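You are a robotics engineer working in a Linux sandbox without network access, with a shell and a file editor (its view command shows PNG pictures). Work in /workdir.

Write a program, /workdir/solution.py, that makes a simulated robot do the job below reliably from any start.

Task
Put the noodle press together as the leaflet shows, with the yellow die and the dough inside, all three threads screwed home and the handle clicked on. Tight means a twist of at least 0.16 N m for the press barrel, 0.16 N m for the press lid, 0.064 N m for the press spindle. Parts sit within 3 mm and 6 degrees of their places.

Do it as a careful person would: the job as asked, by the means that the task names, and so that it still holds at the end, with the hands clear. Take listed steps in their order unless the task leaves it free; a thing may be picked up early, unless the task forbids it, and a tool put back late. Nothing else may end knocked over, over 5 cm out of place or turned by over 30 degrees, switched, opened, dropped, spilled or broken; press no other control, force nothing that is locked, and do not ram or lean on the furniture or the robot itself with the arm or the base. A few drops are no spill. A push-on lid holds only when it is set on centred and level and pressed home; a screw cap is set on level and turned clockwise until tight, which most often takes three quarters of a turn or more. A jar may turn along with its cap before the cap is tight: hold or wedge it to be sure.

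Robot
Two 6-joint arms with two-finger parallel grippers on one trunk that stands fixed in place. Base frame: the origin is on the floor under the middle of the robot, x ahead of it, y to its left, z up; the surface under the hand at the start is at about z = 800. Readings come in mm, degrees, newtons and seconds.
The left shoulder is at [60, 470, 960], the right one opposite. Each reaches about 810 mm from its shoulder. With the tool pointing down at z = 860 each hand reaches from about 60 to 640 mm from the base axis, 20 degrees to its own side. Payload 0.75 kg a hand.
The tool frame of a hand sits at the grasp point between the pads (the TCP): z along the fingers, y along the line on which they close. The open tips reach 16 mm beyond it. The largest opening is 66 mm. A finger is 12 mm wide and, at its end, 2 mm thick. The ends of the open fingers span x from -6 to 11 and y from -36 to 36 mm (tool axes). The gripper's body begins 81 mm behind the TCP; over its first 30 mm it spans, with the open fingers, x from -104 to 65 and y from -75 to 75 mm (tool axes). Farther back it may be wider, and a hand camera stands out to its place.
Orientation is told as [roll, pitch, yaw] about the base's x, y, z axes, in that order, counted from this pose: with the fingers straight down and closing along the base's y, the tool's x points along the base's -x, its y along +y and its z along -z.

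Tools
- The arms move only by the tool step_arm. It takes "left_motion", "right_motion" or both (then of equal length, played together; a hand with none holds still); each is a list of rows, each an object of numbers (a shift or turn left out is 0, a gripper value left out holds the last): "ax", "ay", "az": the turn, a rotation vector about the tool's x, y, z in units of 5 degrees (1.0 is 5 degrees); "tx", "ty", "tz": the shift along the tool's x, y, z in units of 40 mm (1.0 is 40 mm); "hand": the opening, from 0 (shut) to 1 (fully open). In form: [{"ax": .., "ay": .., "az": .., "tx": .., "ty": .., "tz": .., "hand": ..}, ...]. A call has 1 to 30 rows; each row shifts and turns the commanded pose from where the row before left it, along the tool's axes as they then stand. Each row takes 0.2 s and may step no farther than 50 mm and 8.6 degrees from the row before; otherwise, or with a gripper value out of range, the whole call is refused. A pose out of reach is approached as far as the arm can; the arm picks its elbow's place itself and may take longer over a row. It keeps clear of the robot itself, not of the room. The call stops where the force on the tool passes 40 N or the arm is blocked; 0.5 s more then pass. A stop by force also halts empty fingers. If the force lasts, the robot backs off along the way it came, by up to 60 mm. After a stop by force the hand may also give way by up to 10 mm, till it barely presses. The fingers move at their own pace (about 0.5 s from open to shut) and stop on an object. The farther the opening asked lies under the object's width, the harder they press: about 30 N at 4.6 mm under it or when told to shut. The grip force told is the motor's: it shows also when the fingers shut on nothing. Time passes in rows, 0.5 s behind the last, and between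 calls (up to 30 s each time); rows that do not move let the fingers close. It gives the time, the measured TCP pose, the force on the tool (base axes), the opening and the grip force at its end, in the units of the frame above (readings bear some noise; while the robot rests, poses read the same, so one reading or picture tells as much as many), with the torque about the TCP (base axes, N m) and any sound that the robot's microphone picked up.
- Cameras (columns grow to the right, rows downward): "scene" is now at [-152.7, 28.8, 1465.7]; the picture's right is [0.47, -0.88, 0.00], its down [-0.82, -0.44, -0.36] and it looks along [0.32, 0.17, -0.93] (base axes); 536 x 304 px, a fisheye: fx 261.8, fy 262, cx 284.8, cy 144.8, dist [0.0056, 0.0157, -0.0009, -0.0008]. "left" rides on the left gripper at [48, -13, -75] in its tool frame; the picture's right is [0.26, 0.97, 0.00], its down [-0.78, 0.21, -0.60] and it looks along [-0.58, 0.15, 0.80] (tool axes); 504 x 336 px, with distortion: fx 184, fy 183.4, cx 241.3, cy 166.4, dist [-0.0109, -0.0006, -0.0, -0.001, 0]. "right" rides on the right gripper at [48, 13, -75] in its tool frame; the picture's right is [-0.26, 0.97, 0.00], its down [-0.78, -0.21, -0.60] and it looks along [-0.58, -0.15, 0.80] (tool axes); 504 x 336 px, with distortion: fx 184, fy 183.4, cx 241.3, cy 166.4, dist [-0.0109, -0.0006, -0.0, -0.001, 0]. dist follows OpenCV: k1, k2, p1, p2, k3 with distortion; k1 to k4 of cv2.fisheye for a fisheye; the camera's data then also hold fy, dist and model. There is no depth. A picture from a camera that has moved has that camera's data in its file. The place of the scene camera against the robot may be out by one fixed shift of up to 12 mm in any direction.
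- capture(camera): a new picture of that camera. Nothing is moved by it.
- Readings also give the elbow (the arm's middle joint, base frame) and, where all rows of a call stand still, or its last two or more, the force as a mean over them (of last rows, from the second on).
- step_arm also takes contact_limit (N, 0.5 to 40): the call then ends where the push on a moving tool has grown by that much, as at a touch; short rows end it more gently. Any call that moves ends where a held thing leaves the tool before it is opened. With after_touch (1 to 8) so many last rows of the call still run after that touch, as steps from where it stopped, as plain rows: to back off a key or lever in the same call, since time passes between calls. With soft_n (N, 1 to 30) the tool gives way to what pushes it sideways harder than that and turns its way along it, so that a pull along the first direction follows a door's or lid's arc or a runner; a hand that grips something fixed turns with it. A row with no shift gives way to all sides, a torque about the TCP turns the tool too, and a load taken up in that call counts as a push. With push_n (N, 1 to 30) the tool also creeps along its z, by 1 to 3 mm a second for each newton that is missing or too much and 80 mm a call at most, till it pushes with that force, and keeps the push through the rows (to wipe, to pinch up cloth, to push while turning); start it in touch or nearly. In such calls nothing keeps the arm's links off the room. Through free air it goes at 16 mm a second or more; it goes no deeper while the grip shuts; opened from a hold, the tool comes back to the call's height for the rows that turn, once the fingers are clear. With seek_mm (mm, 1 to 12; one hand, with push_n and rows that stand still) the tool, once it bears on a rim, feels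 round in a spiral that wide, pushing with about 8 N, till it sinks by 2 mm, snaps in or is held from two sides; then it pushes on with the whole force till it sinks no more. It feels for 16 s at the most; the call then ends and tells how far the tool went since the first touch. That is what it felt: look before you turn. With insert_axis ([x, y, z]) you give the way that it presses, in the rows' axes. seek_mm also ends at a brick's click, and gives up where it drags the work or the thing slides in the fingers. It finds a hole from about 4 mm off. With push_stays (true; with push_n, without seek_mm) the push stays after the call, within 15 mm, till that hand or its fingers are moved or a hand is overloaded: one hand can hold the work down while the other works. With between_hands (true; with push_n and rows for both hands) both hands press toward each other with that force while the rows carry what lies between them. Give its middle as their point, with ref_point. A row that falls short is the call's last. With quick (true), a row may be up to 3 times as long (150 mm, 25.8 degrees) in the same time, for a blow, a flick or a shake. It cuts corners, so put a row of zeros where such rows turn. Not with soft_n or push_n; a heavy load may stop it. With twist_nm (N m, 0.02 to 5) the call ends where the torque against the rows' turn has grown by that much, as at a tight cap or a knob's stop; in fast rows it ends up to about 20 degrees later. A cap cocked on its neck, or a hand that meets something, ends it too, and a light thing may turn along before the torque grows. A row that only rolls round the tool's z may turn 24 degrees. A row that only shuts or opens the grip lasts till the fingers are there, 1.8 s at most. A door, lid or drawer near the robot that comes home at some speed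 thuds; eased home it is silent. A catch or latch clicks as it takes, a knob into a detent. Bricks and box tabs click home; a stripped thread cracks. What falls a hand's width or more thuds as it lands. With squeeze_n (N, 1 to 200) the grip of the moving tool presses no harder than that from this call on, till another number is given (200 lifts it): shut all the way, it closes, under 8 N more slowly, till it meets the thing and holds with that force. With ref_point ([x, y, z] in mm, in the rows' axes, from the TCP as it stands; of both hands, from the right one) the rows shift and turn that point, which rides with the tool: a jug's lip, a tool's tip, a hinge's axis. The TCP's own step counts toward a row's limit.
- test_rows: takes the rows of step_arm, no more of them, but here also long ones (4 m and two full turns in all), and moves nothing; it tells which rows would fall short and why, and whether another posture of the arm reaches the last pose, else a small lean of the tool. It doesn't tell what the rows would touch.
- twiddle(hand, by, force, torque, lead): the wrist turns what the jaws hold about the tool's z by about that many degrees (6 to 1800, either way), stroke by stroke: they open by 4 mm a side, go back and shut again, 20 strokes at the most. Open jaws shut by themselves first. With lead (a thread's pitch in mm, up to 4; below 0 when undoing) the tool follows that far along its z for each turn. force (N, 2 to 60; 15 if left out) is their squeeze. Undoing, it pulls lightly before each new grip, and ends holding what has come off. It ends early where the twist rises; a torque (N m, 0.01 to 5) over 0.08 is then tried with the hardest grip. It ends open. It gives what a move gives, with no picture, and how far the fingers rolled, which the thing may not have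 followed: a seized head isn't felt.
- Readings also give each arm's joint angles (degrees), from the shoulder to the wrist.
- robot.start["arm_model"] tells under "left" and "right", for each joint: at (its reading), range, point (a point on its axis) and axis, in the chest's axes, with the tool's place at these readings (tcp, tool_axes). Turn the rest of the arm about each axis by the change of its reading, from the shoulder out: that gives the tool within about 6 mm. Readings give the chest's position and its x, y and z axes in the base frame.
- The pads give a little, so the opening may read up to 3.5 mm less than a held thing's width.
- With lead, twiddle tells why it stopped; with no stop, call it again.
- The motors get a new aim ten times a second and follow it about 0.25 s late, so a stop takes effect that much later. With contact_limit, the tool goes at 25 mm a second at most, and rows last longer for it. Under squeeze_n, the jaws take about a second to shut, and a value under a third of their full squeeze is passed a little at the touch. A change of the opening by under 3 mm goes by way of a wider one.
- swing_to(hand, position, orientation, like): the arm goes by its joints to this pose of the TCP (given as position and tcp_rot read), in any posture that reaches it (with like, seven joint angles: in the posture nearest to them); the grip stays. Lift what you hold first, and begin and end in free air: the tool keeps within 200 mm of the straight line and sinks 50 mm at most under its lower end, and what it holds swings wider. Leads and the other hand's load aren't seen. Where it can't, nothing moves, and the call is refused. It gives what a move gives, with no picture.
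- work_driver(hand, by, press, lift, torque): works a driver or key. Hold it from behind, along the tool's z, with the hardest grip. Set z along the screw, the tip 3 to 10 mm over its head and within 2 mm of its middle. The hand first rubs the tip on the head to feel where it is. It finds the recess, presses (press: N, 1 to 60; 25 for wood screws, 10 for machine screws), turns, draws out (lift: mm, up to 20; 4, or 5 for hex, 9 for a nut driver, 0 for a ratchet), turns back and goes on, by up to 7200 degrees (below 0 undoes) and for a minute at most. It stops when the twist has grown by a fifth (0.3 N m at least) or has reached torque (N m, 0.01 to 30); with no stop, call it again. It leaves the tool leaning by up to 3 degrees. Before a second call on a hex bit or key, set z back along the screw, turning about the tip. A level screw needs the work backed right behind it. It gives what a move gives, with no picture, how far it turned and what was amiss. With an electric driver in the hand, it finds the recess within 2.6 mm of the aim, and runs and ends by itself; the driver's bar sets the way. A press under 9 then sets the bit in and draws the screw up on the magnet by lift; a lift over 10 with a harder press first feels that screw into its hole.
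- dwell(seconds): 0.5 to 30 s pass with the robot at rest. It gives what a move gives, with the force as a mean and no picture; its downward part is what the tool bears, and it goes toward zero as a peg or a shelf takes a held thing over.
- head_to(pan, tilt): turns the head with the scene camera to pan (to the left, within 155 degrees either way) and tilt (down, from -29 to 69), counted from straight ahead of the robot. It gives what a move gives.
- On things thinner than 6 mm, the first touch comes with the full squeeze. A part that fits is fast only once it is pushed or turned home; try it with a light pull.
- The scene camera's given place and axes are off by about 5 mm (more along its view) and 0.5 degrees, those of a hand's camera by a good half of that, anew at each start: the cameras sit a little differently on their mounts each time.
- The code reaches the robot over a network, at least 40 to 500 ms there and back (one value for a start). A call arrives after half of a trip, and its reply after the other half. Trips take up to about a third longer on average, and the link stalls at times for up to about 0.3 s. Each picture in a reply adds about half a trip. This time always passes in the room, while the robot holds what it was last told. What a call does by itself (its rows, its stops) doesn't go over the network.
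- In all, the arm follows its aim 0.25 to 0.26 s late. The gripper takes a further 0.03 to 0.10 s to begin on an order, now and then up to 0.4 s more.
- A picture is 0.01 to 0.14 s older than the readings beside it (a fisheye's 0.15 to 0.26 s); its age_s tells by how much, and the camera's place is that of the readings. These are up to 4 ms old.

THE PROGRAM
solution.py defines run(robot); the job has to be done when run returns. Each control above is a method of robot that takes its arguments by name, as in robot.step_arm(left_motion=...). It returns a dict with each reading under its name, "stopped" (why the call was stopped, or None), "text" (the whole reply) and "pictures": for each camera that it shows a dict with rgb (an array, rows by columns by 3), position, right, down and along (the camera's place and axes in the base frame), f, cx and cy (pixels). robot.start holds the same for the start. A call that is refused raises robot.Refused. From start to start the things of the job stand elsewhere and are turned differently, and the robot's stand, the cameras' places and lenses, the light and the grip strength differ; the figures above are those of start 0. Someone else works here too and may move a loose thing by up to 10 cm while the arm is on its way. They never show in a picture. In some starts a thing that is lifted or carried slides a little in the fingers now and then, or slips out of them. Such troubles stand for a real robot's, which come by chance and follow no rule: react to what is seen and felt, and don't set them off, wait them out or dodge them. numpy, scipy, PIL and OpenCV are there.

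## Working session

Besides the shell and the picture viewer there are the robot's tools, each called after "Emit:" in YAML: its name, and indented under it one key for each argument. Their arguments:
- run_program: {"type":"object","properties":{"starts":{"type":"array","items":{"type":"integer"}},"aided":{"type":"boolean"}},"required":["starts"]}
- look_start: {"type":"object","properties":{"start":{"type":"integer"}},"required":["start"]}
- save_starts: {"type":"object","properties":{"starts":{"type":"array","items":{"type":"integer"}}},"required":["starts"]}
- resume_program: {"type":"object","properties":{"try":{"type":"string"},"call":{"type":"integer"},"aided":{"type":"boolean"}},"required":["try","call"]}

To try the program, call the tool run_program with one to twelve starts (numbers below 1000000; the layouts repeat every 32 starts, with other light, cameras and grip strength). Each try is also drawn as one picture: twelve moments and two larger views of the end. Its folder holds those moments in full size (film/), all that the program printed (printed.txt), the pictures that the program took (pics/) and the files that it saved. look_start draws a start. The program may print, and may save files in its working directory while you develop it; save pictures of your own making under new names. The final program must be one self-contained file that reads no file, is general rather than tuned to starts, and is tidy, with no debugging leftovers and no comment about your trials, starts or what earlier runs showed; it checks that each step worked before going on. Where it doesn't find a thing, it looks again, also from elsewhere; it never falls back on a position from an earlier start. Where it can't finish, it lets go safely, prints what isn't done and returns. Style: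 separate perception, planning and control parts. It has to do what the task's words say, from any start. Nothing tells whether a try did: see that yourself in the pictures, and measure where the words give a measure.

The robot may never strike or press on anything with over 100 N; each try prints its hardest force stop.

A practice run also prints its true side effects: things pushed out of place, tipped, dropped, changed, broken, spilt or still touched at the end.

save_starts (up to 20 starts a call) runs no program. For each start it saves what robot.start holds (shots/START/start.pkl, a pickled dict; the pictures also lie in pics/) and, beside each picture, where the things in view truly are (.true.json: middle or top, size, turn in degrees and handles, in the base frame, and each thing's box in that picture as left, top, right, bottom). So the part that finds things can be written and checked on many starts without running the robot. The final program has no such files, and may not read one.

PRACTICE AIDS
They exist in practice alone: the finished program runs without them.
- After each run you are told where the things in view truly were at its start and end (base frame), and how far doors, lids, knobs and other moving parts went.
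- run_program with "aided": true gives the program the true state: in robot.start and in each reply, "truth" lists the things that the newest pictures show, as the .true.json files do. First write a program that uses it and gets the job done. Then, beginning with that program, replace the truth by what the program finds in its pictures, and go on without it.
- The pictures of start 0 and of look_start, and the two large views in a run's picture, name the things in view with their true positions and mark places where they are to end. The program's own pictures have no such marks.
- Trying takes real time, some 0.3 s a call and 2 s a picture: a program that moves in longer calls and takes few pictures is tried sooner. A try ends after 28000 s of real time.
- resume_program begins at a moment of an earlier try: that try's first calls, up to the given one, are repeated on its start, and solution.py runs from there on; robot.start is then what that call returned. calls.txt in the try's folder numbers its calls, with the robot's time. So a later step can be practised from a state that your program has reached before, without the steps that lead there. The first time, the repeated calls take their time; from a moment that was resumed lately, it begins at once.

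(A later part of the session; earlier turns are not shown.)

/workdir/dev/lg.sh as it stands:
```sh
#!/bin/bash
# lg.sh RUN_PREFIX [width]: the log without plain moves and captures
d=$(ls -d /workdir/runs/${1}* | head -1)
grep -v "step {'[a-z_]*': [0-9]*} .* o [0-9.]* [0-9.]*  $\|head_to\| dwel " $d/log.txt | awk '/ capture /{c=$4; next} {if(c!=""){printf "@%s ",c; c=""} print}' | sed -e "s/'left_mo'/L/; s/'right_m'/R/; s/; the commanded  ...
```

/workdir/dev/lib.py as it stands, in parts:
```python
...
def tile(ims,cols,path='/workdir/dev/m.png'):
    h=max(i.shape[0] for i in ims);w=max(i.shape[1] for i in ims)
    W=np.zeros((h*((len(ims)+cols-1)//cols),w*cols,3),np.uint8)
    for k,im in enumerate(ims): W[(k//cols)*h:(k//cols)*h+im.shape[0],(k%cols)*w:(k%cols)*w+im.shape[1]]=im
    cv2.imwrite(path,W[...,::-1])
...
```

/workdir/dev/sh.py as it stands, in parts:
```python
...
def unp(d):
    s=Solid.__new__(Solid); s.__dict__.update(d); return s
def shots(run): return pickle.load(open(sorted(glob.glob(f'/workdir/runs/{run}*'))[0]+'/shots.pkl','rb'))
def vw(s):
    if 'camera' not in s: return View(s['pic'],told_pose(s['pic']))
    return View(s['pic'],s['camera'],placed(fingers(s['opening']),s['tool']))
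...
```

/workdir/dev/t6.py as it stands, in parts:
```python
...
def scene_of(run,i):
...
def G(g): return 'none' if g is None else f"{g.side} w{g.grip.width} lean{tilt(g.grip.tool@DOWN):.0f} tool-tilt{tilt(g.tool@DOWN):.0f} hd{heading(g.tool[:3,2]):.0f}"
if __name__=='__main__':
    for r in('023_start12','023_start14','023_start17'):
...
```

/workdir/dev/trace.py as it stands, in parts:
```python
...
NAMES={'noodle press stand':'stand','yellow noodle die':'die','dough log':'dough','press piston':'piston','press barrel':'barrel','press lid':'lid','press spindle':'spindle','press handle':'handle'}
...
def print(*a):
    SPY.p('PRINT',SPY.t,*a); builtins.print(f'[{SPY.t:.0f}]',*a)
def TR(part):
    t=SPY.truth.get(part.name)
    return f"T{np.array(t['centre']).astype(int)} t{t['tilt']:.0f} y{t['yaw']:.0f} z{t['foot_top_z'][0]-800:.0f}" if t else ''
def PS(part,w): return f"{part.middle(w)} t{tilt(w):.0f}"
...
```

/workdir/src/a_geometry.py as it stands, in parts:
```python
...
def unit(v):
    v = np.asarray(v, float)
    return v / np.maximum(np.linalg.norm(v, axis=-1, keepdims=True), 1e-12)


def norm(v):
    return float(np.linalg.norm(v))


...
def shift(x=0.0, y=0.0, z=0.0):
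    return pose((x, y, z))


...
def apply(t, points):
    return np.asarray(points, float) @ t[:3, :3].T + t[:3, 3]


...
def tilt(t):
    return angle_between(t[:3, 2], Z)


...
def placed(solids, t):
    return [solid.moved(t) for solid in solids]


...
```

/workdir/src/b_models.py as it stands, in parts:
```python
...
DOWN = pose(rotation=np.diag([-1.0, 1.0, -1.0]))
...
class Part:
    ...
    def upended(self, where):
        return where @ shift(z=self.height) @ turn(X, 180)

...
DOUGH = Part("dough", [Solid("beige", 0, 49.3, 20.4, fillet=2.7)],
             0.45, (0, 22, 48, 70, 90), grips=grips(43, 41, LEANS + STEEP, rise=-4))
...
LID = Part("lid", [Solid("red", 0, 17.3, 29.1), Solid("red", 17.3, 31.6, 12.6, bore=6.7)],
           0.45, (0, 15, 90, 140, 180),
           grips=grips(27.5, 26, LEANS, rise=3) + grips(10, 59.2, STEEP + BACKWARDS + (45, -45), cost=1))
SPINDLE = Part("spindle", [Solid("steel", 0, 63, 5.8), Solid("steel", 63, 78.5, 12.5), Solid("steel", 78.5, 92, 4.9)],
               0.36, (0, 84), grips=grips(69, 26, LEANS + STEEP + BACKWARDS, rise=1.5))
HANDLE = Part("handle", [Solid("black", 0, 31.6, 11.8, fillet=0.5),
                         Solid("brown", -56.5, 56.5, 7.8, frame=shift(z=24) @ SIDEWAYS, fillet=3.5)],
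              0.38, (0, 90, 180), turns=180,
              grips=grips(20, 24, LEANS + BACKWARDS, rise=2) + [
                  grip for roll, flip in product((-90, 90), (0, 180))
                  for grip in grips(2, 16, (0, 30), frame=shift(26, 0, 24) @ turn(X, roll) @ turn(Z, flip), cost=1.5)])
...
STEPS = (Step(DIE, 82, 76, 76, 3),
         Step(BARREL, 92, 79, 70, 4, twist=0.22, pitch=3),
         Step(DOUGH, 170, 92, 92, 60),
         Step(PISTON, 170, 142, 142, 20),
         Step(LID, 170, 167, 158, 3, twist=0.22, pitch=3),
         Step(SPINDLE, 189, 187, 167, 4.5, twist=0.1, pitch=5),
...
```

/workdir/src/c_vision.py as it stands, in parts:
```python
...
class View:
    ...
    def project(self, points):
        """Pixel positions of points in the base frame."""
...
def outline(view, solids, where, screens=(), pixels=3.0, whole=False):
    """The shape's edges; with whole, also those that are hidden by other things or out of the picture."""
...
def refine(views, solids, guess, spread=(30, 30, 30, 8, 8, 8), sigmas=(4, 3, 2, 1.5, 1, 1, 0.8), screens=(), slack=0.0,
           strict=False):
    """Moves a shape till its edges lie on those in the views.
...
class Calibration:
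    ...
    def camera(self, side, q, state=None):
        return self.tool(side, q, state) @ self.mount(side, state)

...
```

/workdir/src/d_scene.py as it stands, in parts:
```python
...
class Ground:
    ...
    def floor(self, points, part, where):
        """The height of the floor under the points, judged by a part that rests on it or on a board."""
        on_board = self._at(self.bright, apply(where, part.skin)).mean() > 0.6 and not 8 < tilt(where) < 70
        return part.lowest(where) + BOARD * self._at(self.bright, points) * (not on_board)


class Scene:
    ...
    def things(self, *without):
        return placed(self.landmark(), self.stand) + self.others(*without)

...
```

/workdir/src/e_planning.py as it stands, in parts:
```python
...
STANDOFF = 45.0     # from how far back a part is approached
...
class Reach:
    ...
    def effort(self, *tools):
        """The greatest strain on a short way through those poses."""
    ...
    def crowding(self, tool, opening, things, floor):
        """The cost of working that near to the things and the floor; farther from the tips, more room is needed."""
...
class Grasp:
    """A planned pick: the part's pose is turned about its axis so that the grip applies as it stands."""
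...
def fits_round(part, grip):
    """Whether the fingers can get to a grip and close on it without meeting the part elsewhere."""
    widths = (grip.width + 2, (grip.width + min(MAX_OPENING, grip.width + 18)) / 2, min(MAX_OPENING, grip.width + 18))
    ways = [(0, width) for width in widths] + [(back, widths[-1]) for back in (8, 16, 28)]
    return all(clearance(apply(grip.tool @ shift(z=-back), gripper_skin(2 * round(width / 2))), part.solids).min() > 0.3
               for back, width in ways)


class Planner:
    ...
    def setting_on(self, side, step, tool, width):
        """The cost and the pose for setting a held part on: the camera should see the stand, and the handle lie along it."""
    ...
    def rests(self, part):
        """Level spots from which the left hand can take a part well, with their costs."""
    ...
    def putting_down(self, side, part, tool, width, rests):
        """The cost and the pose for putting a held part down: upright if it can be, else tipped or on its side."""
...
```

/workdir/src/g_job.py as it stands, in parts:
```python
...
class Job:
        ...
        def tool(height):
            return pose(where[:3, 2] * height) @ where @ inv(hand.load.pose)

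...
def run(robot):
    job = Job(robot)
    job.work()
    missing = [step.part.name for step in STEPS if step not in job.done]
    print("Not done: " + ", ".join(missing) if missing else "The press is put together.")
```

```bash
cd /workdir; grep -c . dev/mc1.txt; grep FAIL dev/mc1.txt | sort -k3,3 | cut -c1-110; dev/l 026_start0 200 | sed -n '/carry_out spindle/,$p' | head -64
```

```text
250
FAIL 9 barrel t90 hd-13 [513 -54 800] r615 NONE 3s
FAIL 17 die t0 hd0 [601 257 800] r582 NONE 11s
FAIL 17 die t156 hd19 [373 494 800] r315 NONE 6s
FAIL 17 die t180 hd50 [617 242 810] r602 NONE 3s
FAIL 3 die t90 hd-14 [611 216 810] r607 NONE 3s
FAIL 6 die t0 hd0 [390 154 800] r457 NONE 11s
FAIL 6 die t90 hd10 [ 544 -316  810] r508 NONE 1s
FAIL 9 die t180 hd-144 [ 541 -152  800] r577 NONE 1s
FAIL 9 die t180 hd111 [ 230 -155  800] r358 NONE 4s
FAIL 9 die t180 hd61 [398 484 800] r339 NONE 5s
FAIL 9 die t24 hd-107 [526  31 810] r640 NONE 15s
FAIL 12 dough t22 hd-166 [544 141 810] r585 NONE 9s
FAIL 12 dough t48 hd64 [586  52 800] r672 NONE 5s
FAIL 13 dough t90 hd179 [618 117 800] r660 NONE 7s
FAIL 6 dough t90 hd-69 [312 -25 800] r512 NONE 8s
FAIL 12 handle t0 hd0 [ 587 -116  800] r635 NONE 0s
FAIL 12 handle t0 hd0 [ 611 -122  800] r652 NONE 0s
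FAIL 12 handle t90 hd-120 [618 211 800] r615 NONE 1s
FAIL 13 handle t0 hd0 [358  91 800] r482 NONE 7s
FAIL 13 handle t180 hd149 [367 417 800] r312 NONE 2s
FAIL 13 handle t90 hd104 [504 -69 810] r598 NONE 1s
FAIL 13 handle t90 hd43 [516 -31 810] r633 NONE 0s
FAIL 17 handle t0 hd0 [615 355 810] r567 NONE 5s
FAIL 17 handle t90 hd-160 [558 207 800] r563 NONE 1s
FAIL 3 handle t0 hd0 [585 -36 810] r682 NONE 4s
FAIL 3 handle t90 hd88 [491  46 810] r604 NONE 1s
FAIL 6 handle t0 hd0 [ 451 -138  810] r513 NONE 0s
FAIL 6 handle t0 hd0 [ 575 -165  800] r599 NONE 0s
FAIL 6 handle t0 hd0 [505 -42 810] r618 NONE 4s
FAIL 9 handle t0 hd0 [511  15 800] r640 NONE 8s
FAIL 9 handle t90 hd-103 [ 604 -123  810] r645 NONE 1s
FAIL 12 lid t140 hd-26 [601 -60 800] r679 NONE 0s
FAIL 13 lid t180 hd44 [333 182 810] r397 NONE 5s
FAIL 6 lid t180 hd-27 [ 397 -249  800] r403 NONE 1s
FAIL 9 lid t180 hd-50 [538 -57 810] r632 NONE 4s
FAIL 13 piston t138 hd-149 [606  64 800] r681 NONE 6s
FAIL 17 piston t138 hd3 [478 211 810] r492 NONE 5s
FAIL 17 piston t21 hd86 [493 518 810] r436 NONE 18s
FAIL 6 piston t90 hd77 [529 148 810] r568 NONE 15s
FAIL 9 piston t180 hd113 [309 239 810] r340 NONE 4s
FAIL 12 spindle t84 hd158 [367 416 810] r312 NONE 13s
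FAIL 13 spindle t84 hd-67 [432  27 800] r579 NONE 12s
FAIL 17 spindle t84 hd119 [256 147 810] r378 NONE 18s
FAIL 17 spindle t84 hd89 [ 542 -274  800] r521 NONE 8s
FAIL 9 spindle t84 hd-25 [588  22 810] r692 NONE 4s
FAIL 9 spindle t84 hd115 [ 225 -198  800] r318 NONE 20s
> carry_out spindle t=720.2 cpu=111
dragging now 1.30 stay 
@103 examine spindle r60 s0.57 [227.1 175.4 845.4] t0 T[232 177 846] t0 y-171 z0 cpu0.9
direct 0.49 left w26 lean15 tool-tilt15 hd-60 cpu1.6
@104 refine pick n1 s0.59 sh1.00 d[1.9 0.5 1.3 0.4 -1.9 0] 
refine pick n3 s0.61 sh1.00 d[-1.7 -0.1 -0.5 -0.1 1.5 0] 
approach True [-1.3 -0.6 0 0.3 0 0.2] 
@105 refit_held spindle s0.76 sh0.96 d[1.9 0.9 0.2 0.4 -0.7 -0.1] [227.1 176.4 894.4] t1 T[232 179 895] t0 y-171 z49 
> set_on spindle t=745.5 cpu=116
@106 refit_held spindle s0.65 sh0.97 d[0.5 0 -0.3 -0.1 -0.1 -0] [334.7 164 1055.3] t0 T[340 168 1056] t1 y116 z210 
find_large stand s0.54 [335.1 163.7 799.6] y-88 cpu0.6
find_press s0.69 sh0.61 d[1 0.6 0.9 -0.1 -0.1 0.1]
sight rel[0.9 -0.9 208.6] t0.3 cpu1.2
@107 refit_held spindle s0.67 sh0.97 d[-0.2 -0.2 0.1 -0.1 0 0] [337 164.2 1044.4] t0 T[342 168 1045] t1 y116 z199 
find_large stand s0.48 [335.2 164.6 800.7] y-88 cpu0.7
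find_press s0.68 sh0.63 d[0 0.1 1.1 -0.2 0 0.1]
sight rel[0.7 1.1 197.6] t0.2 cpu1.3
lowest_level 187 
 #367 759 step {L: 5 contact: 4} [340.7 167.3 1069.1] [1.6 -13.5 -134] F [0 -0.2 2] T [0.05 -0.1 0.04] o 24.8 30 STOP5: touch
 #368 760.2 step {L: 3 contact: 4} [339.2 168.7 1069] [1.1 -13.7 -134] F [-2.5 2.7 -2.8] T [-0.06 -0.07 0.03] o 24.8 30.4 STOP2: touch
lower (to 181) rel[-0.2 -1.8 187.6] 
@108 refit_held spindle s0.71 sh0.91 d[0.7 0.1 -0.2 0 -0.4 -0] [334.1 167.2 1034.1] t1 T[340 171 1035] t1 y116 z189 
find_large stand s0.51 [334.8 164.3 801] y-88 cpu0.6
find_press s0.67 sh0.63 d[-0.1 -0.3 0.3 -0.2 -0.3 0.1]
sight rel[-1.4 -1.2 187.8] t0.5 cpu1.2
 #372 765.4 step {L: 5 contact: 4} [339.8 165.9 1066.8] [1 -13.6 -134.1] F [1.9 -2.7 1.8] T [0.14 0.12 -0.01] o 24.5 29.5 STOP5: touch
 #373 766.4 step {L: 2 contact: 4} [339.8 165.9 1066.7] [1.6 -13.6 -134.2] F [1.1 -2.1 1.5] T [-0.02 0.11 0.03] o 24.5 30 STOP1: touch
lower (to 181) rel[2 1.8 185.6] 
@109 refit_held spindle s0.65 sh0.89 d[0.8 -1 0.1 -0.7 -0.6 0] [334.6 164 1031.6] t1 T[340 168 1033] t0 y119 z187 
find_large stand s0.48 [335.2 164.3 801] y-89 cpu0.6
find_press s0.69 sh0.62 d[0 0.2 0.4 -0.1 -0.2 0.1]
sight rel[2 -1.5 185.2] t0.9 cpu1.1
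 #379 773.4 step {L: 4 contact: 4} [341.9 167.3 1070.3] [1.1 -12.9 -134.2] F [2.7 -1.7 0.9] T [0.05 0.08 -0.02] o 24.5 29.9 STOP3: touch
 #380 775 step {L: 3 contact: 4} [340 169 1069.1] [2.7 -12.6 -134.2] F [1.1 -1.1 2.5] T [0.05 -0.03 -0.02] o 24.5 29.7 STOP3: touch
 #381 776.1 step {L: 3 contact: 4} [339.5 168.9 1069.1] [2.8 -12.7 -134.4] F [-0.1 0.8 -1.4] T [-0.18 -0.1 0.03] o 24.4 29.8 STOP2: touch
lower (to 181) rel[-0.2 0 188] 
@110 refit_held spindle s0.70 sh0.88 d[0.6 0.9 0.2 0.8 -0.6 -0] [335.2 166.5 1034.3] t2 T[341 170 1035] t2 y120 z189 
find_large stand s0.42 [335.1 165.1 802.4] y-89 cpu0.7
find_press s0.67 sh0.64 d[-0.2 -0.2 0.7 -0.1 -0.2 0]
sight rel[0.5 0.6 187.8] t2.3 cpu1.3
> release 
 #383 778.8 step {L: 1} [337.8 170 1070] [2.1 -12.7 -134.3] F [-2.5 1.8 -1.8] T [-0.05 -0.08 0.04] o 32.5 0 {heard: thud thud}
@111 find_press s0.70 sh0.65 d[0.4 0.1 -0.2 -0.1 -0.2 0.4]
find_on_press spindle s0.13 sh0.98 [0.2 -0.3 186.9] t1.4 T[188 96 829] t124 y-179 z-10 
@112 find_press s0.74 sh0.49 d[0.1 0.2 -1.2 0.4 0 -0.7]
find_on_press spindle s0.06 sh0.71 [-0.4 0 189.1] t1.9 T[188 96 829] t124 y-178 z-10 
@113 find_press s0.74 sh0.57 d[-0.6 -0.6 -2 0 0.4 -1.4]
find_on_press spindle s0.00 sh0.78 [-0.2 0 165.4] t1.9 T[189 96 829] t124 y-177 z-10 
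PRINT 788.2 spindle: it does not sit right on the press
> recover 
> carry_out spindle t=792.7 cpu=125
dragging now 1.28 stay cpu6.9
@115 examine spindle r60 s0.00 [333.9 165.8 1009.4] t5 T[189 96 829] t124 y-170 z-11 cpu0.9
@124 find spindle s0.23 [724.9 -212.4 822.7] t79 T[190 98 828] t123 y-151 z-12 cpu38.2
PRINT 840.8 spindle: the spindle is not to be seen
> recover 
> carry_out spindle t=874.8 cpu=174
dragging now 1.28 by [-32.5 -22.5 0] 0.05 left w51.2 lean0 tool-tilt0 hd0 cpu1.8
@125 find_press s0.79 sh0.73 d[1.5 0.5 -0.5 0.1 -0.4 0.9]
@126 find_large stand s0.36 [335.4 164.3 800.1] y-89 cpu0.7
find_press s0.67 sh0.76 d[-0.5 0.1 -0.8 0.1 -0.1 -0.2]
 #428 896.5 step {L: 2 contact: 6} [340.9 163.5 915.6] [0.4 -0.9 -59.9] F [-1.6 1.4 -0.1] T [-0.1 -0.03 -0.01] o 66 0 STOP2: touch
 #429 897.9 step {L: 2 contact: 6} [339.5 165.3 915.6] [0.4 -0.2 -59.7] F [-1.5 3.3 -0.4] T [-0.11 -0.04 0.01] o 66 0 STOP2: touch
approach False [1 -0.6 -7.4 0.2 0.5 0] 
```

```bash
cd /workdir; cat > dev/t7.py <<'E'
from t6 import *
S=shots('026_start0'); ims=[]
for i in (106,107,108,109,110):
    s=S[i]; v=vw(s); c=apply(s['stand'],189*Z); uv=v.project(c); k=200/(42*v.focal[0]/norm(c-v.eye))
    M=np.array([[k,0,200-k*uv[0]],[0,k,200-k*uv[1]]])
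    im=cv2.warpAffine((255*(v.rgb/255.)**.7).astype(np.uint8),M,(400,400),flags=cv2.INTER_CUBIC)
    for n,sol,w in s['fits']:
        l=outline(v,[unp(d) for d in sol],v.camera@w)
        for u,t in l.uv@M[:,:2].T+M[:,2]: cv2.circle(im,(int(u*16),int(t*16)),14,(0,255,255) if n=='press' else (0,255,0),-1,cv2.LINE_AA,4)
    ims.append(im)
tile(ims,3)
E
cd dev; python3 t7.py; cd ..; for r in runs/02[1-6]*; do sed -n '/> set_on spindle/,/> screw/p' $r/log.txt | grep -A3 '^lower' | grep -v '^--' | grep 'sight\|refit_held' >/dev/null; done; for r in runs/02[4-6]*; do echo $r; sed -n '/> set_on spindle/,/> release/p' $r/log.txt | grep -o '^sight rel.*\] t[0-9.]*\|T\[[0-9 ]*\] t[0-9]* y[-0-9]* z1[89][0-9]' | tr '\n' ' ' | sed 's/ y[-0-9]*//g; s/sight rel//g'; echo; done
```

```text
runs/024_start12

runs/024_start13
[ -0.9   1.2 208.7] t0.9 T[ 338  192 1044] t0 z198 [ -2.   -0.1 195.6] t1.0 T[ 341  193 1033] t0 z187 [  1.2  -0.6 183.9] t0.4 T[ 339  192 1035] t3 z188 [  0.7  -3.4 186.6] t2.8 T[ 341  193 1033] t0 z187 [  1.1  -1.2 184.2] t0.4 
runs/024_start14

runs/024_start17
[ -1.3  -0.7 208.6] t1.1 T[ 285   54 1040] t1 z194 [  2.9   0.  196.3] t0.7 T[ 283   54 1033] t0 z187 [  0.5   0.1 186.5] t1.6 
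runs/024_start3
[  2.2   0.9 211. ] t0.1 T[ 348  130 1042] t1 z196 [  1.1   0.2 193.8] t0.5 T[ 349  129 1033] t0 z187 [ -1.1  -1.6 184.6] t0.4 T[ 349  129 1033] t0 z187 [ -0.8  -1.4 184.5] t0.3 T[ 351  131 1033] t0 z187 [ -1.1  -2.2 184.8] t0.6 T[ 351  131 1033] t0 z187 [ -1.   -2.1 184.5] t0.4 T[ 351  131 1033] t0 z187 [ -1.1  -2.2 184.2] t0.5 
runs/024_start6
[ -3.6   0.8 212.6] t15.7 [ -0.7  -2.5 210.9] t1.3 T[ 404  186 1042] t1 z195 [ -0.   -2.4 197.6] t0.4 T[ 406  186 1033] t0 z187 [  0.3  -0.  187.7] t0.7 
runs/025_start0

runs/025_start12

runs/025_start14

runs/025_start9
[ -0.7  -1.  212.4] t0.2 T[ 336  120 1043] t0 z197 [  1.4   1.3 197.2] t0.2 T[ 336  121 1033] t0 z187 [  0.9   1.1 186.4] t0.5 T[ 335  121 1034] t1 z187 [  0.4   0.6 187.1] t0.6 
runs/026_start0
[  0.9  -0.9 208.6] t0.3 T[ 342  168 1045] t1 z199 [  0.7   1.1 197.6] t0.2 T[ 340  171 1035] t1 z189 [ -1.4  -1.2 187.8] t0.5 T[ 340  168 1033] t0 z187 [  2.   -1.5 185.2] t0.9 T[ 341  170 1035] t2 z189 [  0.5   0.6 187.8] t2.3 
runs/026_start12
[ -0.4   0.5 206.8] t1.0 T[ 371  104 1042] t1 z196 [  0.1  -0.4 196.7] t0.7 T[ 371  104 1033] t0 z187 [ -0.3   0.2 186.4] t0.2 
runs/026_start14
[  5.1   2.  214.1] t1.0 T[ 420  123 1045] t1 z198 [ -0.8  -1.5 197.4] t0.3 T[ 418  124 1033] t0 z187 [ -1.6   1.8 186.1] t1.0 T[ 418  124 1033] t0 z187 [ -1.4   1.9 185.8] t1.2 T[ 418  124 1033] t0 z187 [  0.4   0.5 186.1] t0.9 
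runs/026_start18
[ -0.1  -0.6 211.7] t2.0 T[ 338   69 1044] t1 z198 [  1.4  -2.5 197.9] t1.1 T[ 340   71 1033] t0 z187 [ -0.7   1.7 186.3] t0.8 T[ 340   71 1033] t0 z187 [ -0.3   1.  186. ] t0.2 
```

View /workdir/dev/m.png

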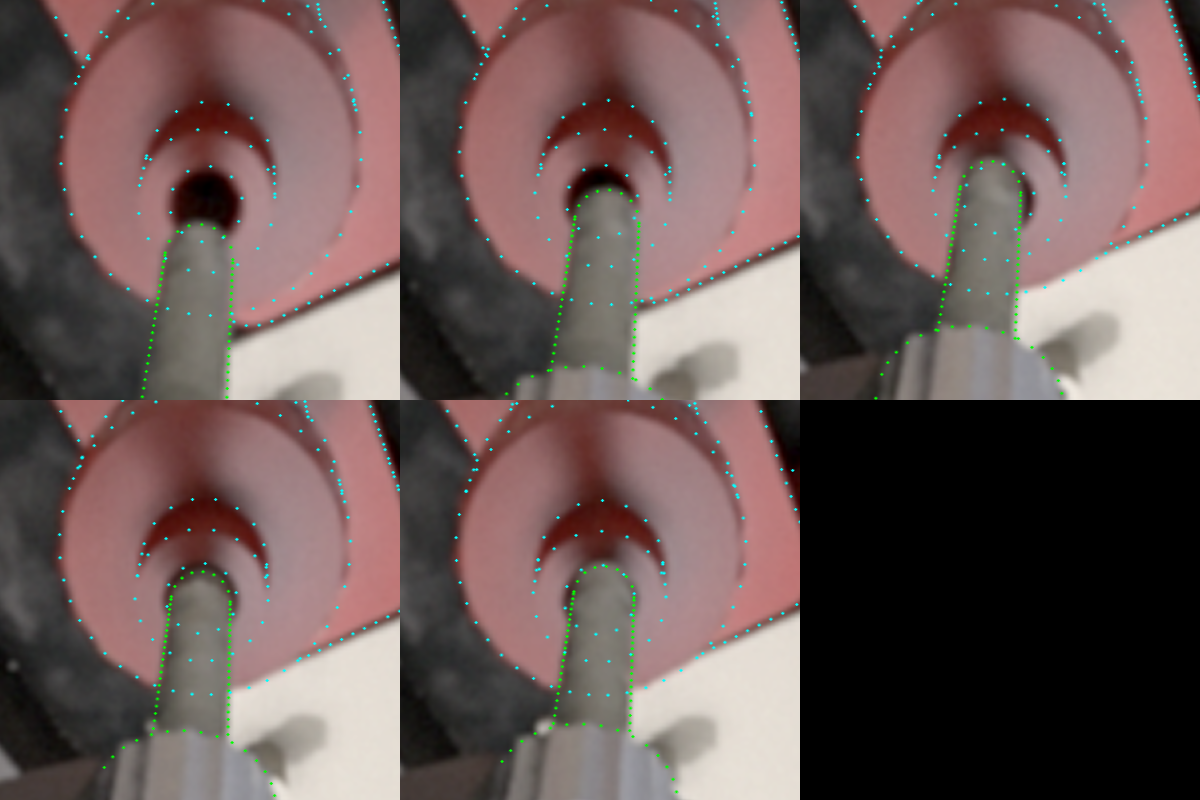

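```bash
cd /workdir; grep -h "seek_mm" runs/0*/log.txt | sed 's/.*\] o /o /' | cut -c1-260 | sort | uniq -c | sort -rn | head -30; cat > dev/t7.py <<'E'
from t6 import *
for run in('026_start0','026_start14','026_start18','026_start12','024_start3','024_start13'):
  S=shots(run)
  for i,s in enumerate(S):
    f={n:(sol,w) for n,sol,w in s['fits']}
    if s.get('load') and s['load'][0]=='spindle' and 'press' in f and 'held' in f:
        T={NAMES.get(x['name']):x for x in s['truth']}
        if 'lid' not in T or T['spindle']['foot_top_z'][0]>1000: continue
        v=vw(s); P=v.camera@f['press'][1]; H=v.camera@f['held'][1]
        lid=refine([v],LID.solids,P@shift(z=158),(2,2,2,.5,.5,1),(2,1.5,1,.8),placed(SPINDLE.solids,H)).pose
        tr=np.r_[np.subtract(T['spindle']['centre'][:2],T['lid']['centre'][:2]),T['spindle']['foot_top_z'][0]-800]
        print(run[4:],i,'raw',(H[:3,3]-apply(P,187*Z)).round(1),'lid',(H[:3,3]-apply(lid,29*Z)).round(1),'true',tr,'ray',unit(H[:3,3]-v.eye).round(2))
E
cd dev; python3 t7.py
```

```text
      1 o 51.3 24.5  {'the left tool went since the first touch': [0.0, 3.7, -5.6]}
      1 o 50.5 23.4  {'the left tool went since the first touch': [0.0, 1.5, -4.8]}
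      1 o 42.3 24.4 stopped in row 5 (left hand): it sank and bears again, or is held from two sides; the commanded pose is now the measured one {'the left tool went since the first touch': [-4.8, 2.7, -5.5], 'stopped in row 5 (left hand)': 'it sank and bears again, o
      1 o 39.6 32.6  {'the left tool went since the first touch': [-2.7, 1.5, -1.9]}
      1 o 24.6 27.7  {'the right tool went since the first touch': [-0.4, 0.2, -0.4]}
      1 o 24.6 27.6  {'the right tool went since the first touch': [-0.8, 2.6, -1.4]}
      1 o 24.6 27.1  {'the right tool went since the first touch': [0.6, 4.2, -1.4]}
      1 o 24.6 27.1  {'the right tool went since the first touch': [0.2, 5.2, -1.5]}
      1 o 24.6 27.0 stopped in row 2 (right hand): it sank and bears again, or is held from two sides; the commanded pose is now the measured one {'the right tool went since the first touch': [-1.0, -3.0, -2.3]}
      1 o 24.6 26.8  {'the right tool went since the first touch': [-0.3, 0.2, -0.3]}
      1 o 24.3 33.2  {'the left tool went since the first touch': [-0.2, 0.3, -0.2]}
      1 o 23.5 32.9 stopped in row 2 (left hand): it sank and bears again, or is held from two sides; the commanded pose is now the measured one {'the left tool went since the first touch': [0.4, -0.1, -4.2]}
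      1 o 23.5 25.5  {'the left tool went since the first touch': [1.6, 1.6, -0.4]}
      1 o 23.0 28.5 stopped in row 2 (right hand): it sank and bears again, or is held from two sides; the commanded pose is now the measured one {'the right tool went since the first touch': [-3.4, 0.5, -13.9], 'heard': 'snap'}
      1 o 22.6 25.5 stopped in row 5 (left hand): it sank and bears again, or is held from two sides; the commanded pose is now the measured one {'the left tool went since the first touch': [0.4, -2.0, -20.0]}
      1 o 20.3 24.9 stopped in row 2 (left hand): it sank and bears again, or is held from two sides; the commanded pose is now the measured one {'the left tool went since the first touch': [0.1, -0.9, -23.5]}
      1 o 20.3 24.7 stopped in row 2 (left hand): it sank and bears again, or is held from two sides; the commanded pose is now the measured one {'the left tool went since the first touch': [0.8, 0.3, -26.3]}
      1 o 0.0 19.0 stopped in row 5 (left hand): it sank and bears again, or is held from two sides; the commanded pose is now the measured one {'the left tool went since the first touch': [2.9, 0.5, -7.0], 'stopped in row 5 (left hand)': 'it sank and bears again, or 
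start0 107 raw [ 1.1 -0.7 10.4] lid [ 1.1 -0.7 10.6] true [  2.   0. 199.] ray [-0.24 -0.35 -0.9 ]
start0 108 raw [-1.3  1.3  0.8] lid [-1.2  1.4  1.2] true [  0.   3. 189.] ray [-0.23 -0.36 -0.9 ]
start0 109 raw [-1.5 -2.1 -1.8] lid [-1.4 -2.1 -1.4] true [  0.   0. 187.] ray [-0.23 -0.37 -0.9 ]
start0 110 raw [ 0.6 -0.6  0.7] lid [ 0.6 -0.3  1.3] true [  1.   2. 189.] ray [-0.21 -0.38 -0.9 ]
start14 92 raw [ 1.4 -0.8 10.2] lid [ 1.6 -0.6 10.5] true [  2.  -1. 198.] ray [-0.19 -0.19 -0.96]
start14 93 raw [-1.9 -1.7 -1.2] lid [-2.  -1.6 -1.5] true [  0.   0. 187.] ray [-0.2  -0.2  -0.96]
start14 94 raw [-1.9 -1.4 -1.6] lid [-2.1 -1.7 -1.8] true [  0.   0. 187.] ray [-0.2  -0.2  -0.96]
start14 95 raw [-0.4  0.5 -1. ] lid [-0.3  0.5 -0.3] true [  0.   0. 187.] ray [-0.19 -0.18 -0.97]
start18 106 raw [-2.6 -1.2 10.9] lid [-3.  -1.3 11.6] true [ -2.  -2. 198.] ray [ 0.4   0.14 -0.91]
start18 107 raw [ 1.8  0.5 -0.7] lid [1.3 0.6 0.3] true [  0.   0. 187.] ray [ 0.42  0.14 -0.9 ]
start18 108 raw [ 1.1  0.2 -1. ] lid [ 0.7  0.3 -0. ] true [  0.   0. 187.] ray [ 0.42  0.12 -0.9 ]
start12 105 raw [-0.4 -0.1  9.5] lid [-0.2 -0.1  8.7] true [  0.   0. 196.] ray [ 0.13  0.25 -0.96]
start12 106 raw [ 0.2  0.4 -1.2] lid [ 0.3  0.6 -1.4] true [  0.   0. 187.] ray [ 0.14  0.26 -0.96]
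start3 76 raw [-0.   1.2  6.8] lid [0.2 0.8 6. ] true [ -2.   2. 196.] ray [ 0.23 -0.2  -0.95]
start3 77 raw [ 1.3 -1.4 -2.4] lid [ 1.7 -1.9 -3.5] true [ -1.   0. 187.] ray [ 0.24 -0.21 -0.95]
start3 78 raw [ 1.2 -1.1 -2.5] lid [ 1.5 -1.6 -3.8] true [  0.   0. 187.] ray [ 0.24 -0.21 -0.95]
start3 79 raw [ 1.9 -1.6 -2.2] lid [ 2.2 -1.9 -3.4] true [  0.   0. 187.] ray [ 0.24 -0.21 -0.95]
start3 80 raw [ 1.8 -1.5 -2.4] lid [ 2.1 -1.9 -3.8] true [  0.   0. 187.] ray [ 0.23 -0.22 -0.95]
start3 81 raw [ 1.8 -1.6 -2.8] lid [ 2.2 -2.1 -4.2] true [  0.   0. 187.] ray [ 0.23 -0.22 -0.95]
start13 80 raw [-2.  -0.3  8.6] lid [-1.5 -0.1  8.5] true [ -3.  -1. 198.] ray [ 0.25 -0.17 -0.95]
start13 81 raw [ 1.3 -0.4 -3. ] lid [ 1.6  0.3 -1.8] true [  0.   0. 187.] ray [ 0.26 -0.18 -0.95]
start13 82 raw [ 1.1 -3.3 -0.4] lid [ 1.7 -3.4 -1.7] true [ -2.  -1. 188.] ray [ 0.28 -0.2  -0.94]
start13 83 raw [ 1.3 -1.  -2.8] lid [ 2.  -1.5 -5.7] true [  0.   0. 187.] ray [ 0.25 -0.17 -0.95]
```

```bash
cd /workdir; dev/l 026_start14 200 | sed -n '/carry_out handle/,$p' | head -6; cat > dev/why.py <<'E'
from t6 import *
from collections import Counter
def why(sc,pl,step):
    part=step.part; w=sc.places[part]; things=sc.things(part); rests=pl.rests(part); print('rests',[(round(float(c),1),s[:2].astype(int).tolist()) for c,s in rests[:14]])
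    for side in('left','right'):
      for g in part.grips:
        C=Counter()
        for end,spin in product([w]+[part.upended(w)]*(part is DOUGH),pl.TURNS[::12] if part is HANDLE else pl.TURNS):
            gr=Grasp(side,end@spin,g); t=gr.tool
            if t[2,2]>-0.3 or abs(t[2,1])>0.45: continue
            if not fits_round(part,g): C['F']+=1; continue
            e=pl.reaches[side].effort(t,t@shift(z=-STANDOFF),shift(z=20)@t)
            if np.isinf(e): C['e']+=1; continue
            c=[pl.reaches[side].crowding(t@shift(z=-b),o,things,lambda p:sc.ground.floor(p,part,w)) for b,o in((0,gr.opening),(20,gr.opening),(45,66))]
            if np.isinf(c).any():
                c2=[pl.reaches[side].crowding(t@shift(z=-b),o,[],lambda p:sc.ground.floor(p,part,w)) for b,o in((0,gr.opening),(20,gr.opening),(45,66))]
                C['floor' if np.isinf(c2).any() else 'things']+=1
            else: C['ok']+=1
        if set(C)-{'e'}: print(side[0],f"w{g.width:.0f} {tilt(g.tool@DOWN)*np.sign(g.tool[0,2]+1e-9):.0f}",dict(C),*(('set',f"{pl.setting_on(side,step,g.tool,g.width)[0]:.1f}",'put',f"{pl.putting_down(side,part,g.tool,g.width,rests)[0]:.1f}") if C['ok'] else ()),end=' | ')
    print()
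if __name__=='__main__':
    sc,pl,S=scene_of(sys.argv[1],int(sys.argv[2])); why(sc,pl,next(s for s in STEPS if s.part.name==sys.argv[3]))
E
cd dev; python3 - <<'E'
from t6 import *
S=shots('026_start14'); print(len(S))
E
python3 why.py 026_start14 -1 handle
```

```text
> carry_out handle t=881.3 cpu=92
@107 examine handle r60 s0.59 [393.1 -335 814.8] t1 T[389 -336 816] t0 y71 z0 cpu1.1
direct inf none 
relay inf none 
PRINT 896.5 handle: there is no way to grasp it
> recover 
118
rests [(0.4, [492, 284]), (0.4, [456, 320]), (0.5, [492, 356]), (0.8, [456, 500]), (0.9, [456, 548]), (0.9, [456, 596]), (1.0, [456, 644]), (1.1, [492, 680]), (1.2, [456, 716]), (1.2, [504, 728]), (1.3, [528, 248]), (1.3, [552, 728]), (1.4, [528, 320]), (1.4, [408, 500])]
r w24 0 {'ok': 2} set inf put inf | r w24 15 {'ok': 2} set inf put inf | r w24 30 {'ok': 2} set inf put inf | r w24 40 {'ok': 2} set inf put inf | r w24 50 {'ok': 2} set inf put inf | r w24 60 {'floor': 2} | r w24 -15 {'ok': 2} set inf put inf | r w24 -30 {'ok': 2} set inf put inf | r w24 -45 {'floor': 1, 'ok': 1} set inf put inf | 
```

```bash
cd /workdir; f(){ dev/lg.sh $1 400 | sed 's/ at\[.*//' | grep -B$3 -A$4 "PRINT.*$2" | cut -c1-210; echo ......; }; f 026_start12 "spindle: the fingers" 8 12; f 026_start14 "dough: the arm" 6 1; f 026_start18 "lid: the fingers" 8 0; f 026_start18 "spindle: the fingers" 8 0
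```

```text
@98 examine spindle r60 s0.71 [483.1 -153.8 855.5] t0 T[487 -154 856] t0 y-170 z10 cpu0.9
direct 2.70 right w26 lean60 tool-tilt60 hd120 cpu1.6
route 3 
@99 refine pick n1 s0.81 sh1.00 d[-1.1 0.1 -0.2 -0.1 0.9 0] 
refine pick n3 s0.74 sh1.00 d[0.4 0 -0.3 0 -0.5 -0] 
 #365 713.8 step {R: 4 contact: 6} [493.5 -171.6 884.6] [-2.8 57.7 -62.3] F [-4 -1 0.2] T [0.02 -0.1 -0.08] o 44.2 0.1 STOP4: touch
 #366 715.1 step {R: 4 contact: 6} [494.1 -171 881.4] [-3 57.5 -62.9] F [-0.6 -0.2 -0.2] T [0 0 -0.05] o 44.2 0.2 STOP3: touch
approach False [-3.3 1.2 -17.4 -0.1 -0.1 0.4] 
PRINT 715.1 spindle: the fingers met something on the way to it
> recover 
> carry_out spindle t=718.2 cpu=144
@101 examine spindle r60 s0.64 [483.4 -152.6 856.8] t1 T[487 -154 856] t0 y-170 z10 cpu0.9
direct 2.73 right w26 lean60 tool-tilt60 hd30 cpu1
route 3 
@102 refine pick n1 s0.64 sh1.00 d[-2.7 -1.4 2.7 -0.2 1.5 -0] 
refine pick n3 s0.66 sh1.00 d[0.5 0.3 -0.7 0.3 -0.9 -0] 
 #378 736.6 step {R: 4 contact: 6} [464.8 -150.7 894] [0.3 60.9 -147.8] F [-3.1 -1.7 1.5] T [0.03 -0.1 -0.06] o 43.9 0 
 #379 737.6 step {R: 2 contact: 6} [472.4 -148.8 891.8] [0.3 61.4 -148.7] F [-3.1 -2.3 1.8] T [-0.07 0.09 0.03] o 43.9 0 
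 #380 738.3 step {R: 1 contact: 6} [471.8 -147.5 889.2] [0.6 60.8 -147.9] F [-3.3 -2.3 1.5] T [0.07 -0.08 -0.06] o 43.9 0.1 
approach True [-0.5 0 -1.7 0 -0.2 -0] 
@103 refit_held spindle s0.75 sh0.93 d[-1.4 0.3 0.7 0.1 1.7 0] [485.2 -151.9 906.4] t2 T[489 -154 903] t0 y-170 z57 
......
sight rel[1.6 1.1 131] t1 
> release 
@56 find_large stand s0.30 [424.5 128.3 813] y-90 cpu1.5
find_press s0.52 sh0.66 d[12.9 -12 12.9 1 0.3 2]
find_on_press dough s0.13 sh0.27 [-0.5 -1.1 87.7] t4.6 T[427 136 970] t2 y40 z144 
 #202 416.1 step {L: 5} [423.1 123 997.6] [6.1 4 101.9] F [-3 2.6 -0.7] T [-0.08 -0.06 0.02] o 46.6 0 STOP5: the arm was blocked
PRINT 416.1 dough: the arm was stopped on its way
> recover 
......
route 3 
@64 refine pick n1 s0.86 sh0.97 d[-1.8 1.1 -1.7 0.3 0.7 -0] 
refine pick n3 s0.86 sh1.00 d[0 0 0.1 0.2 0 -0] 
 #221 502.9 step {L: 4 contact: 6} [340.2 -84.7 855.8] [2.4 -15.2 -75.4] F [2.6 -4 -0.8] T [-0.06 0.02 -0.02] o 44.2 0 STOP4: touch
 #222 504 step {L: 1 contact: 6} [342.1 -82 857] [2.4 -14.6 -75.5] F [-0.3 -0.3 -0.8] T [0.03 0.08 0.05] o 44.2 0.1 
 #223 506.1 step {L: 2 contact: 6} [343.5 -84.2 853.2] [2.6 -15.2 -75.5] F [0.2 0.5 -1.1] T [-0.05 -0.1 0.01] o 44.2 0 STOP2: touch
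 #224 507.6 step {L: 2 contact: 6} [342.6 -84.3 851.6] [2.4 -15 -75.5] F [0.6 0.7 0.4] T [-0.03 0 -0.01] o 44.2 0 STOP2: touch
approach False [0.5 1.6 -4.3 0 0 -0.1] 
PRINT 507.6 lid: the fingers met something on the way to it
......
find_press s0.83 sh0.67 d[-6.7 -10.8 -3.1 2.7 0.4 0.7]
route 3 cpu0.7
@100 find_large stand s0.37 [346.3 72.6 800.3] y83 cpu0.7
find_press s0.68 sh0.76 d[-0.1 -0.1 0 0.5 0.3 -0.1]
 #431 930.3 step {L: 4 contact: 6} [341.7 67.8 919.6] [2.6 0.3 -68.3] F [0.2 -0.4 0.7] T [0.06 0.07 0.03] o 65.9 0 
 #432 931.8 step {L: 2 contact: 6} [342.3 68.1 914.6] [2.7 -0.3 -68.4] F [1.5 -1.8 0.5] T [0.07 0.02 0.01] o 65.9 0 STOP2: touch
 #433 933.3 step {L: 1 contact: 6} [341.1 70.5 914.9] [2.5 0.8 -68.2] F [-1.8 1.1 -0.2] T [-0.09 -0.08 -0.01] o 65.9 0.1 STOP1: touch
approach False [2.6 -0.5 -5.9 0.1 0.7 0.1] 
PRINT 933.3 spindle: the fingers met something on the way to it
......
```

```bash
cd /workdir; dev/l 026_start14 210 | sed -n '/carry_out dough/,/carry_out piston/p' | head -50; dev/l 026_start14 210 | sed -n '/carry_out die/,/examine/p'
```

```text
> carry_out dough t=343.4 cpu=55
dragging now 2.07 stay 
@49 examine dough r60 s0.96 [514.7 491.6 824.5] t2 T[518 487 825] t0 y-19 z0 cpu0.9
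direct 0.57 left w41 lean0 tool-tilt0 hd106 cpu1.7
@50 refine pick n1 s0.99 sh1.00 d[0 0.1 0 0.5 -1.5 -0] 
refine pick n3 s0.97 sh1.00 d[0 0 0 0 0 -0] 
approach True [-1 1.4 0.2 0.1 0.1 0.1] 
@51 refit_held dough s0.96 sh0.90 d[1.3 0.2 0.3 0.2 -1.9 0] [512 491.6 872.3] t2 T[516 489 873] t0 y-19 z48 
> set_on dough t=369.8 cpu=59
@52 refit_held dough s0.87 sh0.92 d[0 -0.1 -0.2 -0.5 0.5 -0] [414.4 113.8 1027.9] t1 T[415 112 1028] t1 y39 z203 
find_press s0.79 sh0.64 d[1.2 -0.1 1.3 0.7 1.2 -0.1]
sight rel[-4.5 -0.6 202] t2.3 
@53 find_press s0.77 sh0.65 d[-0.6 -0.1 0.5 0.4 0.3 -0.1]
sight rel[4.7 -0.1 178.1] t0.6 
lowest_level 136 
 #194 382.6 step {L: 13 contact: 4} [414.9 112.8 1021.8] [-2.8 0.4 99.7] F [0.2 -0.7 -2.1] T [-0.03 -0.07 0] o 39.6 32.6 STOP3: touch
 #195 383.7 step {L: 11 contact: 4} [414.7 113.8 1022.9] [-3.1 0.6 99.6] F [-4.1 3.7 -3.2] T [-0.14 -0.06 -0.02] o 39.6 33.1 STOP2: touch
lower (to 136) rel[0.9 0 169.3] 
@54 find_press s0.75 sh0.65 d[1 -0.1 0.9 0.4 1.2 -0.1]
sight rel[-1 -0.3 169.2] t0.9 
 #197 404 step {L: 2 push_n: 4 insert_: [-0.03 -0.01 1] seek_mm: 4} [413.9 114.6 984] [-2.1 1 97.3] F [-4.6 -3.8 6.4] T [0.16 0.06 0] o 39.6 32.6 {the left tool went since the first touch: [-2.7 1.5 -1.9]}
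@55 find_press s0.74 sh0.62 d[-1 0.2 0.4 0.5 0 -0.1]
sight rel[1.6 1.1 131] t1 
> release 
@56 find_large stand s0.30 [424.5 128.3 813] y-90 cpu1.5
find_press s0.52 sh0.66 d[12.9 -12 12.9 1 0.3 2]
find_on_press dough s0.13 sh0.27 [-0.5 -1.1 87.7] t4.6 T[427 136 970] t2 y40 z144 
 #202 416.1 step {L: 5} [423.1 123 997.6] [6.1 4 101.9] F [-3 2.6 -0.7] T [-0.08 -0.06 0.02] o 46.6 0 STOP5: the arm was blocked
PRINT 416.1 dough: the arm was stopped on its way
> recover 
> carry_out dough t=419.9 cpu=64
> carry_out piston t=419.9 cpu=64
> carry_out die t=96.1 cpu=34
dragging now 9.34 by [-77.5 47.5 0] 1.79 left w43.4 lean15 tool-tilt15 hd-36 
@21 find_press s0.93 sh0.73 d[0.1 0 0.6 0 0.1 -0.1]
approach True [1 2.1 1.6 0 0.2 -0.1] 
@22 find_press s0.91 sh0.77 d[0.6 -1.1 0.7 -0.2 0.3 4.3]
@24 examine die r60 s0.96 [362.9 282.5 805.6] t8 T[364 283 810] t8 y178 z-1 cpu1.1
```

```bash
cd /workdir; dev/l 026_start18 210 | sed -n '/screw lid/,/examine spindle/p' | cut -c1-170| head -50
```

```text
> screw lid t=585.1 cpu=82
@74 find_press s0.83 sh0.39 d[0.8 1 0.3 -0.6 0.8 -0.2]
@75 find_press s0.78 sh0.31 d[-0.2 -0.7 1 0.1 0.4 0.1]
approach True [-0.3 0 -0.5 0 0 0.1] 
@76 track lid d[-0.1 -2 -0.1] T[332 68 983] t0 y111 z167 
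 #277 613.8 step {L: 30 twist_n: 0.22} [335.8 66.7 1004.7] [-0.8 2.9 -177.8] F [2.4 -3.7 0.1] T [0.15 0.02 0.07] o 23.7 32.5 
@77 track lid d[-0.4 -0.1 -0.1] T[332 68 981] t0 y-145 z165 
 #285 630.1 step {L: 30 twist_n: 0.22} [334.8 66 1000.8] [-1.5 2.3 -178.2] F [-1.8 3.1 0.3] T [0.12 -0.04 0.09] o 23.4 33 
@78 track lid d[0.2 -0.1 0.2] T[332 68 979] t0 y-21 z163 
 #292 645.3 step {L: 30 twist_n: 0.22} [334.3 65.9 1001.7] [-1.3 2.6 -178.4] F [-2.1 2 2.9] T [0.2 0.1 0.05] o 25 33.5 
@79 track lid d[0.1 -0.1 -0.1] T[332 68 977] t0 y87 z161 
 #300 661.7 step {L: 30 twist_n: 0.22} [334.6 65.5 997.8] [-1.8 2.6 -178.1] F [-2.3 3.4 6.4] T [0.16 0.07 0.05] o 23.4 33.2 
@80 track lid d[0.1 0.1 -0] T[332 68 974] t0 y-156 z159 
 #308 675.9 step {L: 30 twist_n: 0.22} [333.8 65.2 998.4] [2.8 -0.7 -41.8] F [-1.5 0.5 -0.4] T [0.04 0.02 -0.26] o 23.4 27.6 STOP16: the torque grew by the amount asked
@81 track lid d[0 0 0.2] T[332 68 974] t0 y114 z158 
 #313 689.5 step {L: 30 twist_n: 0.33} [331.6 64.3 998.5] [-0.5 -2.8 46.6] F [-1.1 1.7 -2.4] T [-0.05 -0.05 0.16] o 23.4 27.7 
@82 track lid d[0.1 0.1 -0] T[332 68 974] t0 y114 z158 
 #319 704 step {L: 30 twist_n: 0.33} [331.3 64.5 997.1] [-0.8 -2.4 44.5] F [1.5 -2.9 -1.6] T [0 -0.04 0.24] o 23.4 33.2 
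@83 track lid d[-0.1 -0.1 -0] T[332 68 974] t0 y114 z158 
 #327 721.4 step {L: 30 twist_n: 0.22} [326.4 60.9 996.9] [-0.9 -2.3 44.3] F [-0.7 -2.6 1.5] T [-0.24 -0.18 0.34] o 22.1 33 
@84 track lid d[-0.7 0.6 -0.2] T[331 69 974] t0 y110 z158 
 #333 728.7 step {L: 30 twist_n: 0.22} [332.6 66.9 997.6] [-1.7 -2.3 69.3] F [0.3 0.5 -0.7] T [0.04 0.01 -0.14] o 25 32.7 STOP3: the torque grew by the amount asked
@85 track lid d[0.1 0.1 0.1] T[331 69 974] t0 y110 z158 
 #339 742.1 step {L: 30 twist_n: 0.33} [326.7 60.6 997.2] [-0.7 -2.4 44] F [-6.7 3.8 4.1] T [-0.02 -0.01 0.24] o 22.1 33.7 
@86 track lid d[0.1 0 0.2] T[331 69 974] t0 y111 z158 
 #347 757.8 step {L: 30 twist_n: 0.33} [330.6 64.7 997.3] [-0.6 -2.5 43.9] F [-2.2 1.9 0.3] T [-0.05 -0.02 0.1] o 23.4 28.3 
@87 track lid d[0.2 -0.1 -0.3] T[331 69 974] t0 y110 z158 
 #352 771.5 step {L: 30 twist_n: 0.22} [326.7 60.8 997.3] [-0.7 -2.3 43.9] F [-2.7 -1.5 4.9] T [0.01 0.06 0.35] o 22.1 32.7 
@88 track lid d[-0.1 0.3 0.2] T[331 69 974] t0 y111 z158 
 #360 782.4 step {L: 30 twist_n: 0.22} [326.1 66.3 996.9] [1.8 -2.2 16.2] F [-0.3 0.8 4.1] T [0.22 0.1 -0.23] o 13.1 33 STOP9: the torque grew by the amount asked
@89 track lid d[6.4 2.7 -0.1] T[338 72 974] t0 y111 z158 
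 #367 797.3 step {L: 30 twist_n: 0.33} [336.7 67.1 997.3] [-0.7 -2.8 43.9] F [-0.5 -1 -0.8] T [0.08 0.06 0.2] o 23.4 32.6 
@90 track lid d[0.1 0.1 0.2] T[338 72 974] t0 y111 z158 
 #375 812.9 step {L: 30 twist_n: 0.33} [339.9 70.5 997.5] [-0.8 -3 44.3] F [1.8 -2.5 -1.7] T [-0.05 -0.09 0.15] o 23.4 33.2 
@91 track lid d[0.1 0.2 -0.5] T[338 72 974] t0 y111 z158 
 #381 826.9 step {L: 30 twist_n: 0.22} [333.9 63.1 997.7] [-0.7 -2.4 45.3] F [-6.8 5.8 0.9] T [-0.11 -0.03 0.34] o 22.1 32.7 
@92 track lid d[0.2 -0.1 0.2] T[338 72 974] t0 y112 z158 
 #389 839.2 step {L: 30 twist_n: 0.22} [331.3 71.5 1000.3] [2.6 -1.3 -7.5] F [-4.4 5.5 2.5] T [0.05 0 0.03] o 0 26.4 STOP12: the held thing left the tool
@93 track lid d[1.2 -0.8 0.2] T[340 71 974] t0 y118 z158 
 #396 848.8 step {L: 30 twist_n: 0.22} [338.6 66.4 999.9] [-1.2 -2.4 47.4] F [0.9 1 0] T [-0.05 -0.01 -0.23] o 23.4 32.7 STOP5: the torque grew by the amount asked
@94 track lid d[0.3 -0.3 -0.4] T[340 71 974] t0 y115 z158 
 #404 864.9 step {L: 30 twist_n: 0.33} [342 70 998.4] [-1.1 -2.8 45.6] F [1.8 -1.9 -1] T [-0.01 -0.14 0.32] o 23.4 33.4 
@95 track lid d[0.1 0.4 -0.1] T[340 71 974] t0 y114 z158 
 #410 879.7 step {L: 30 twist_n: 0.33} [337 64.7 995.8] [-0.3 -2.4 44.3] F [-3.1 3.8 0] T [-0.18 -0.01 0.18] o 23.4 27.8 
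@96 track lid d[-0.2 -0.3 0.3] T[340 71 974] t0 y114 z158 
 #418 897.4 step {L: 30 twist_n: 0.22} [335.5 62.4 996.4] [-0.8 -2.6 45.8] F [-2.9 2.5 -2.6] T [-0.43 -0.36 0] o 22.1 30.8 STOP30: the torque grew by the amount asked
@97 find_large stand s0.62 [342.3 72.9 801.5] y83 cpu2.1
find_press s0.66 sh0.44 d[-4 10.1 0.9 -4 -0.7 -5.8]
observe REJECTED 
find_on_press lid s0.43 sh0.92 [-0.1 -2.9 151.5] t7.3 T[340 71 974] t0 y112 z158 
```

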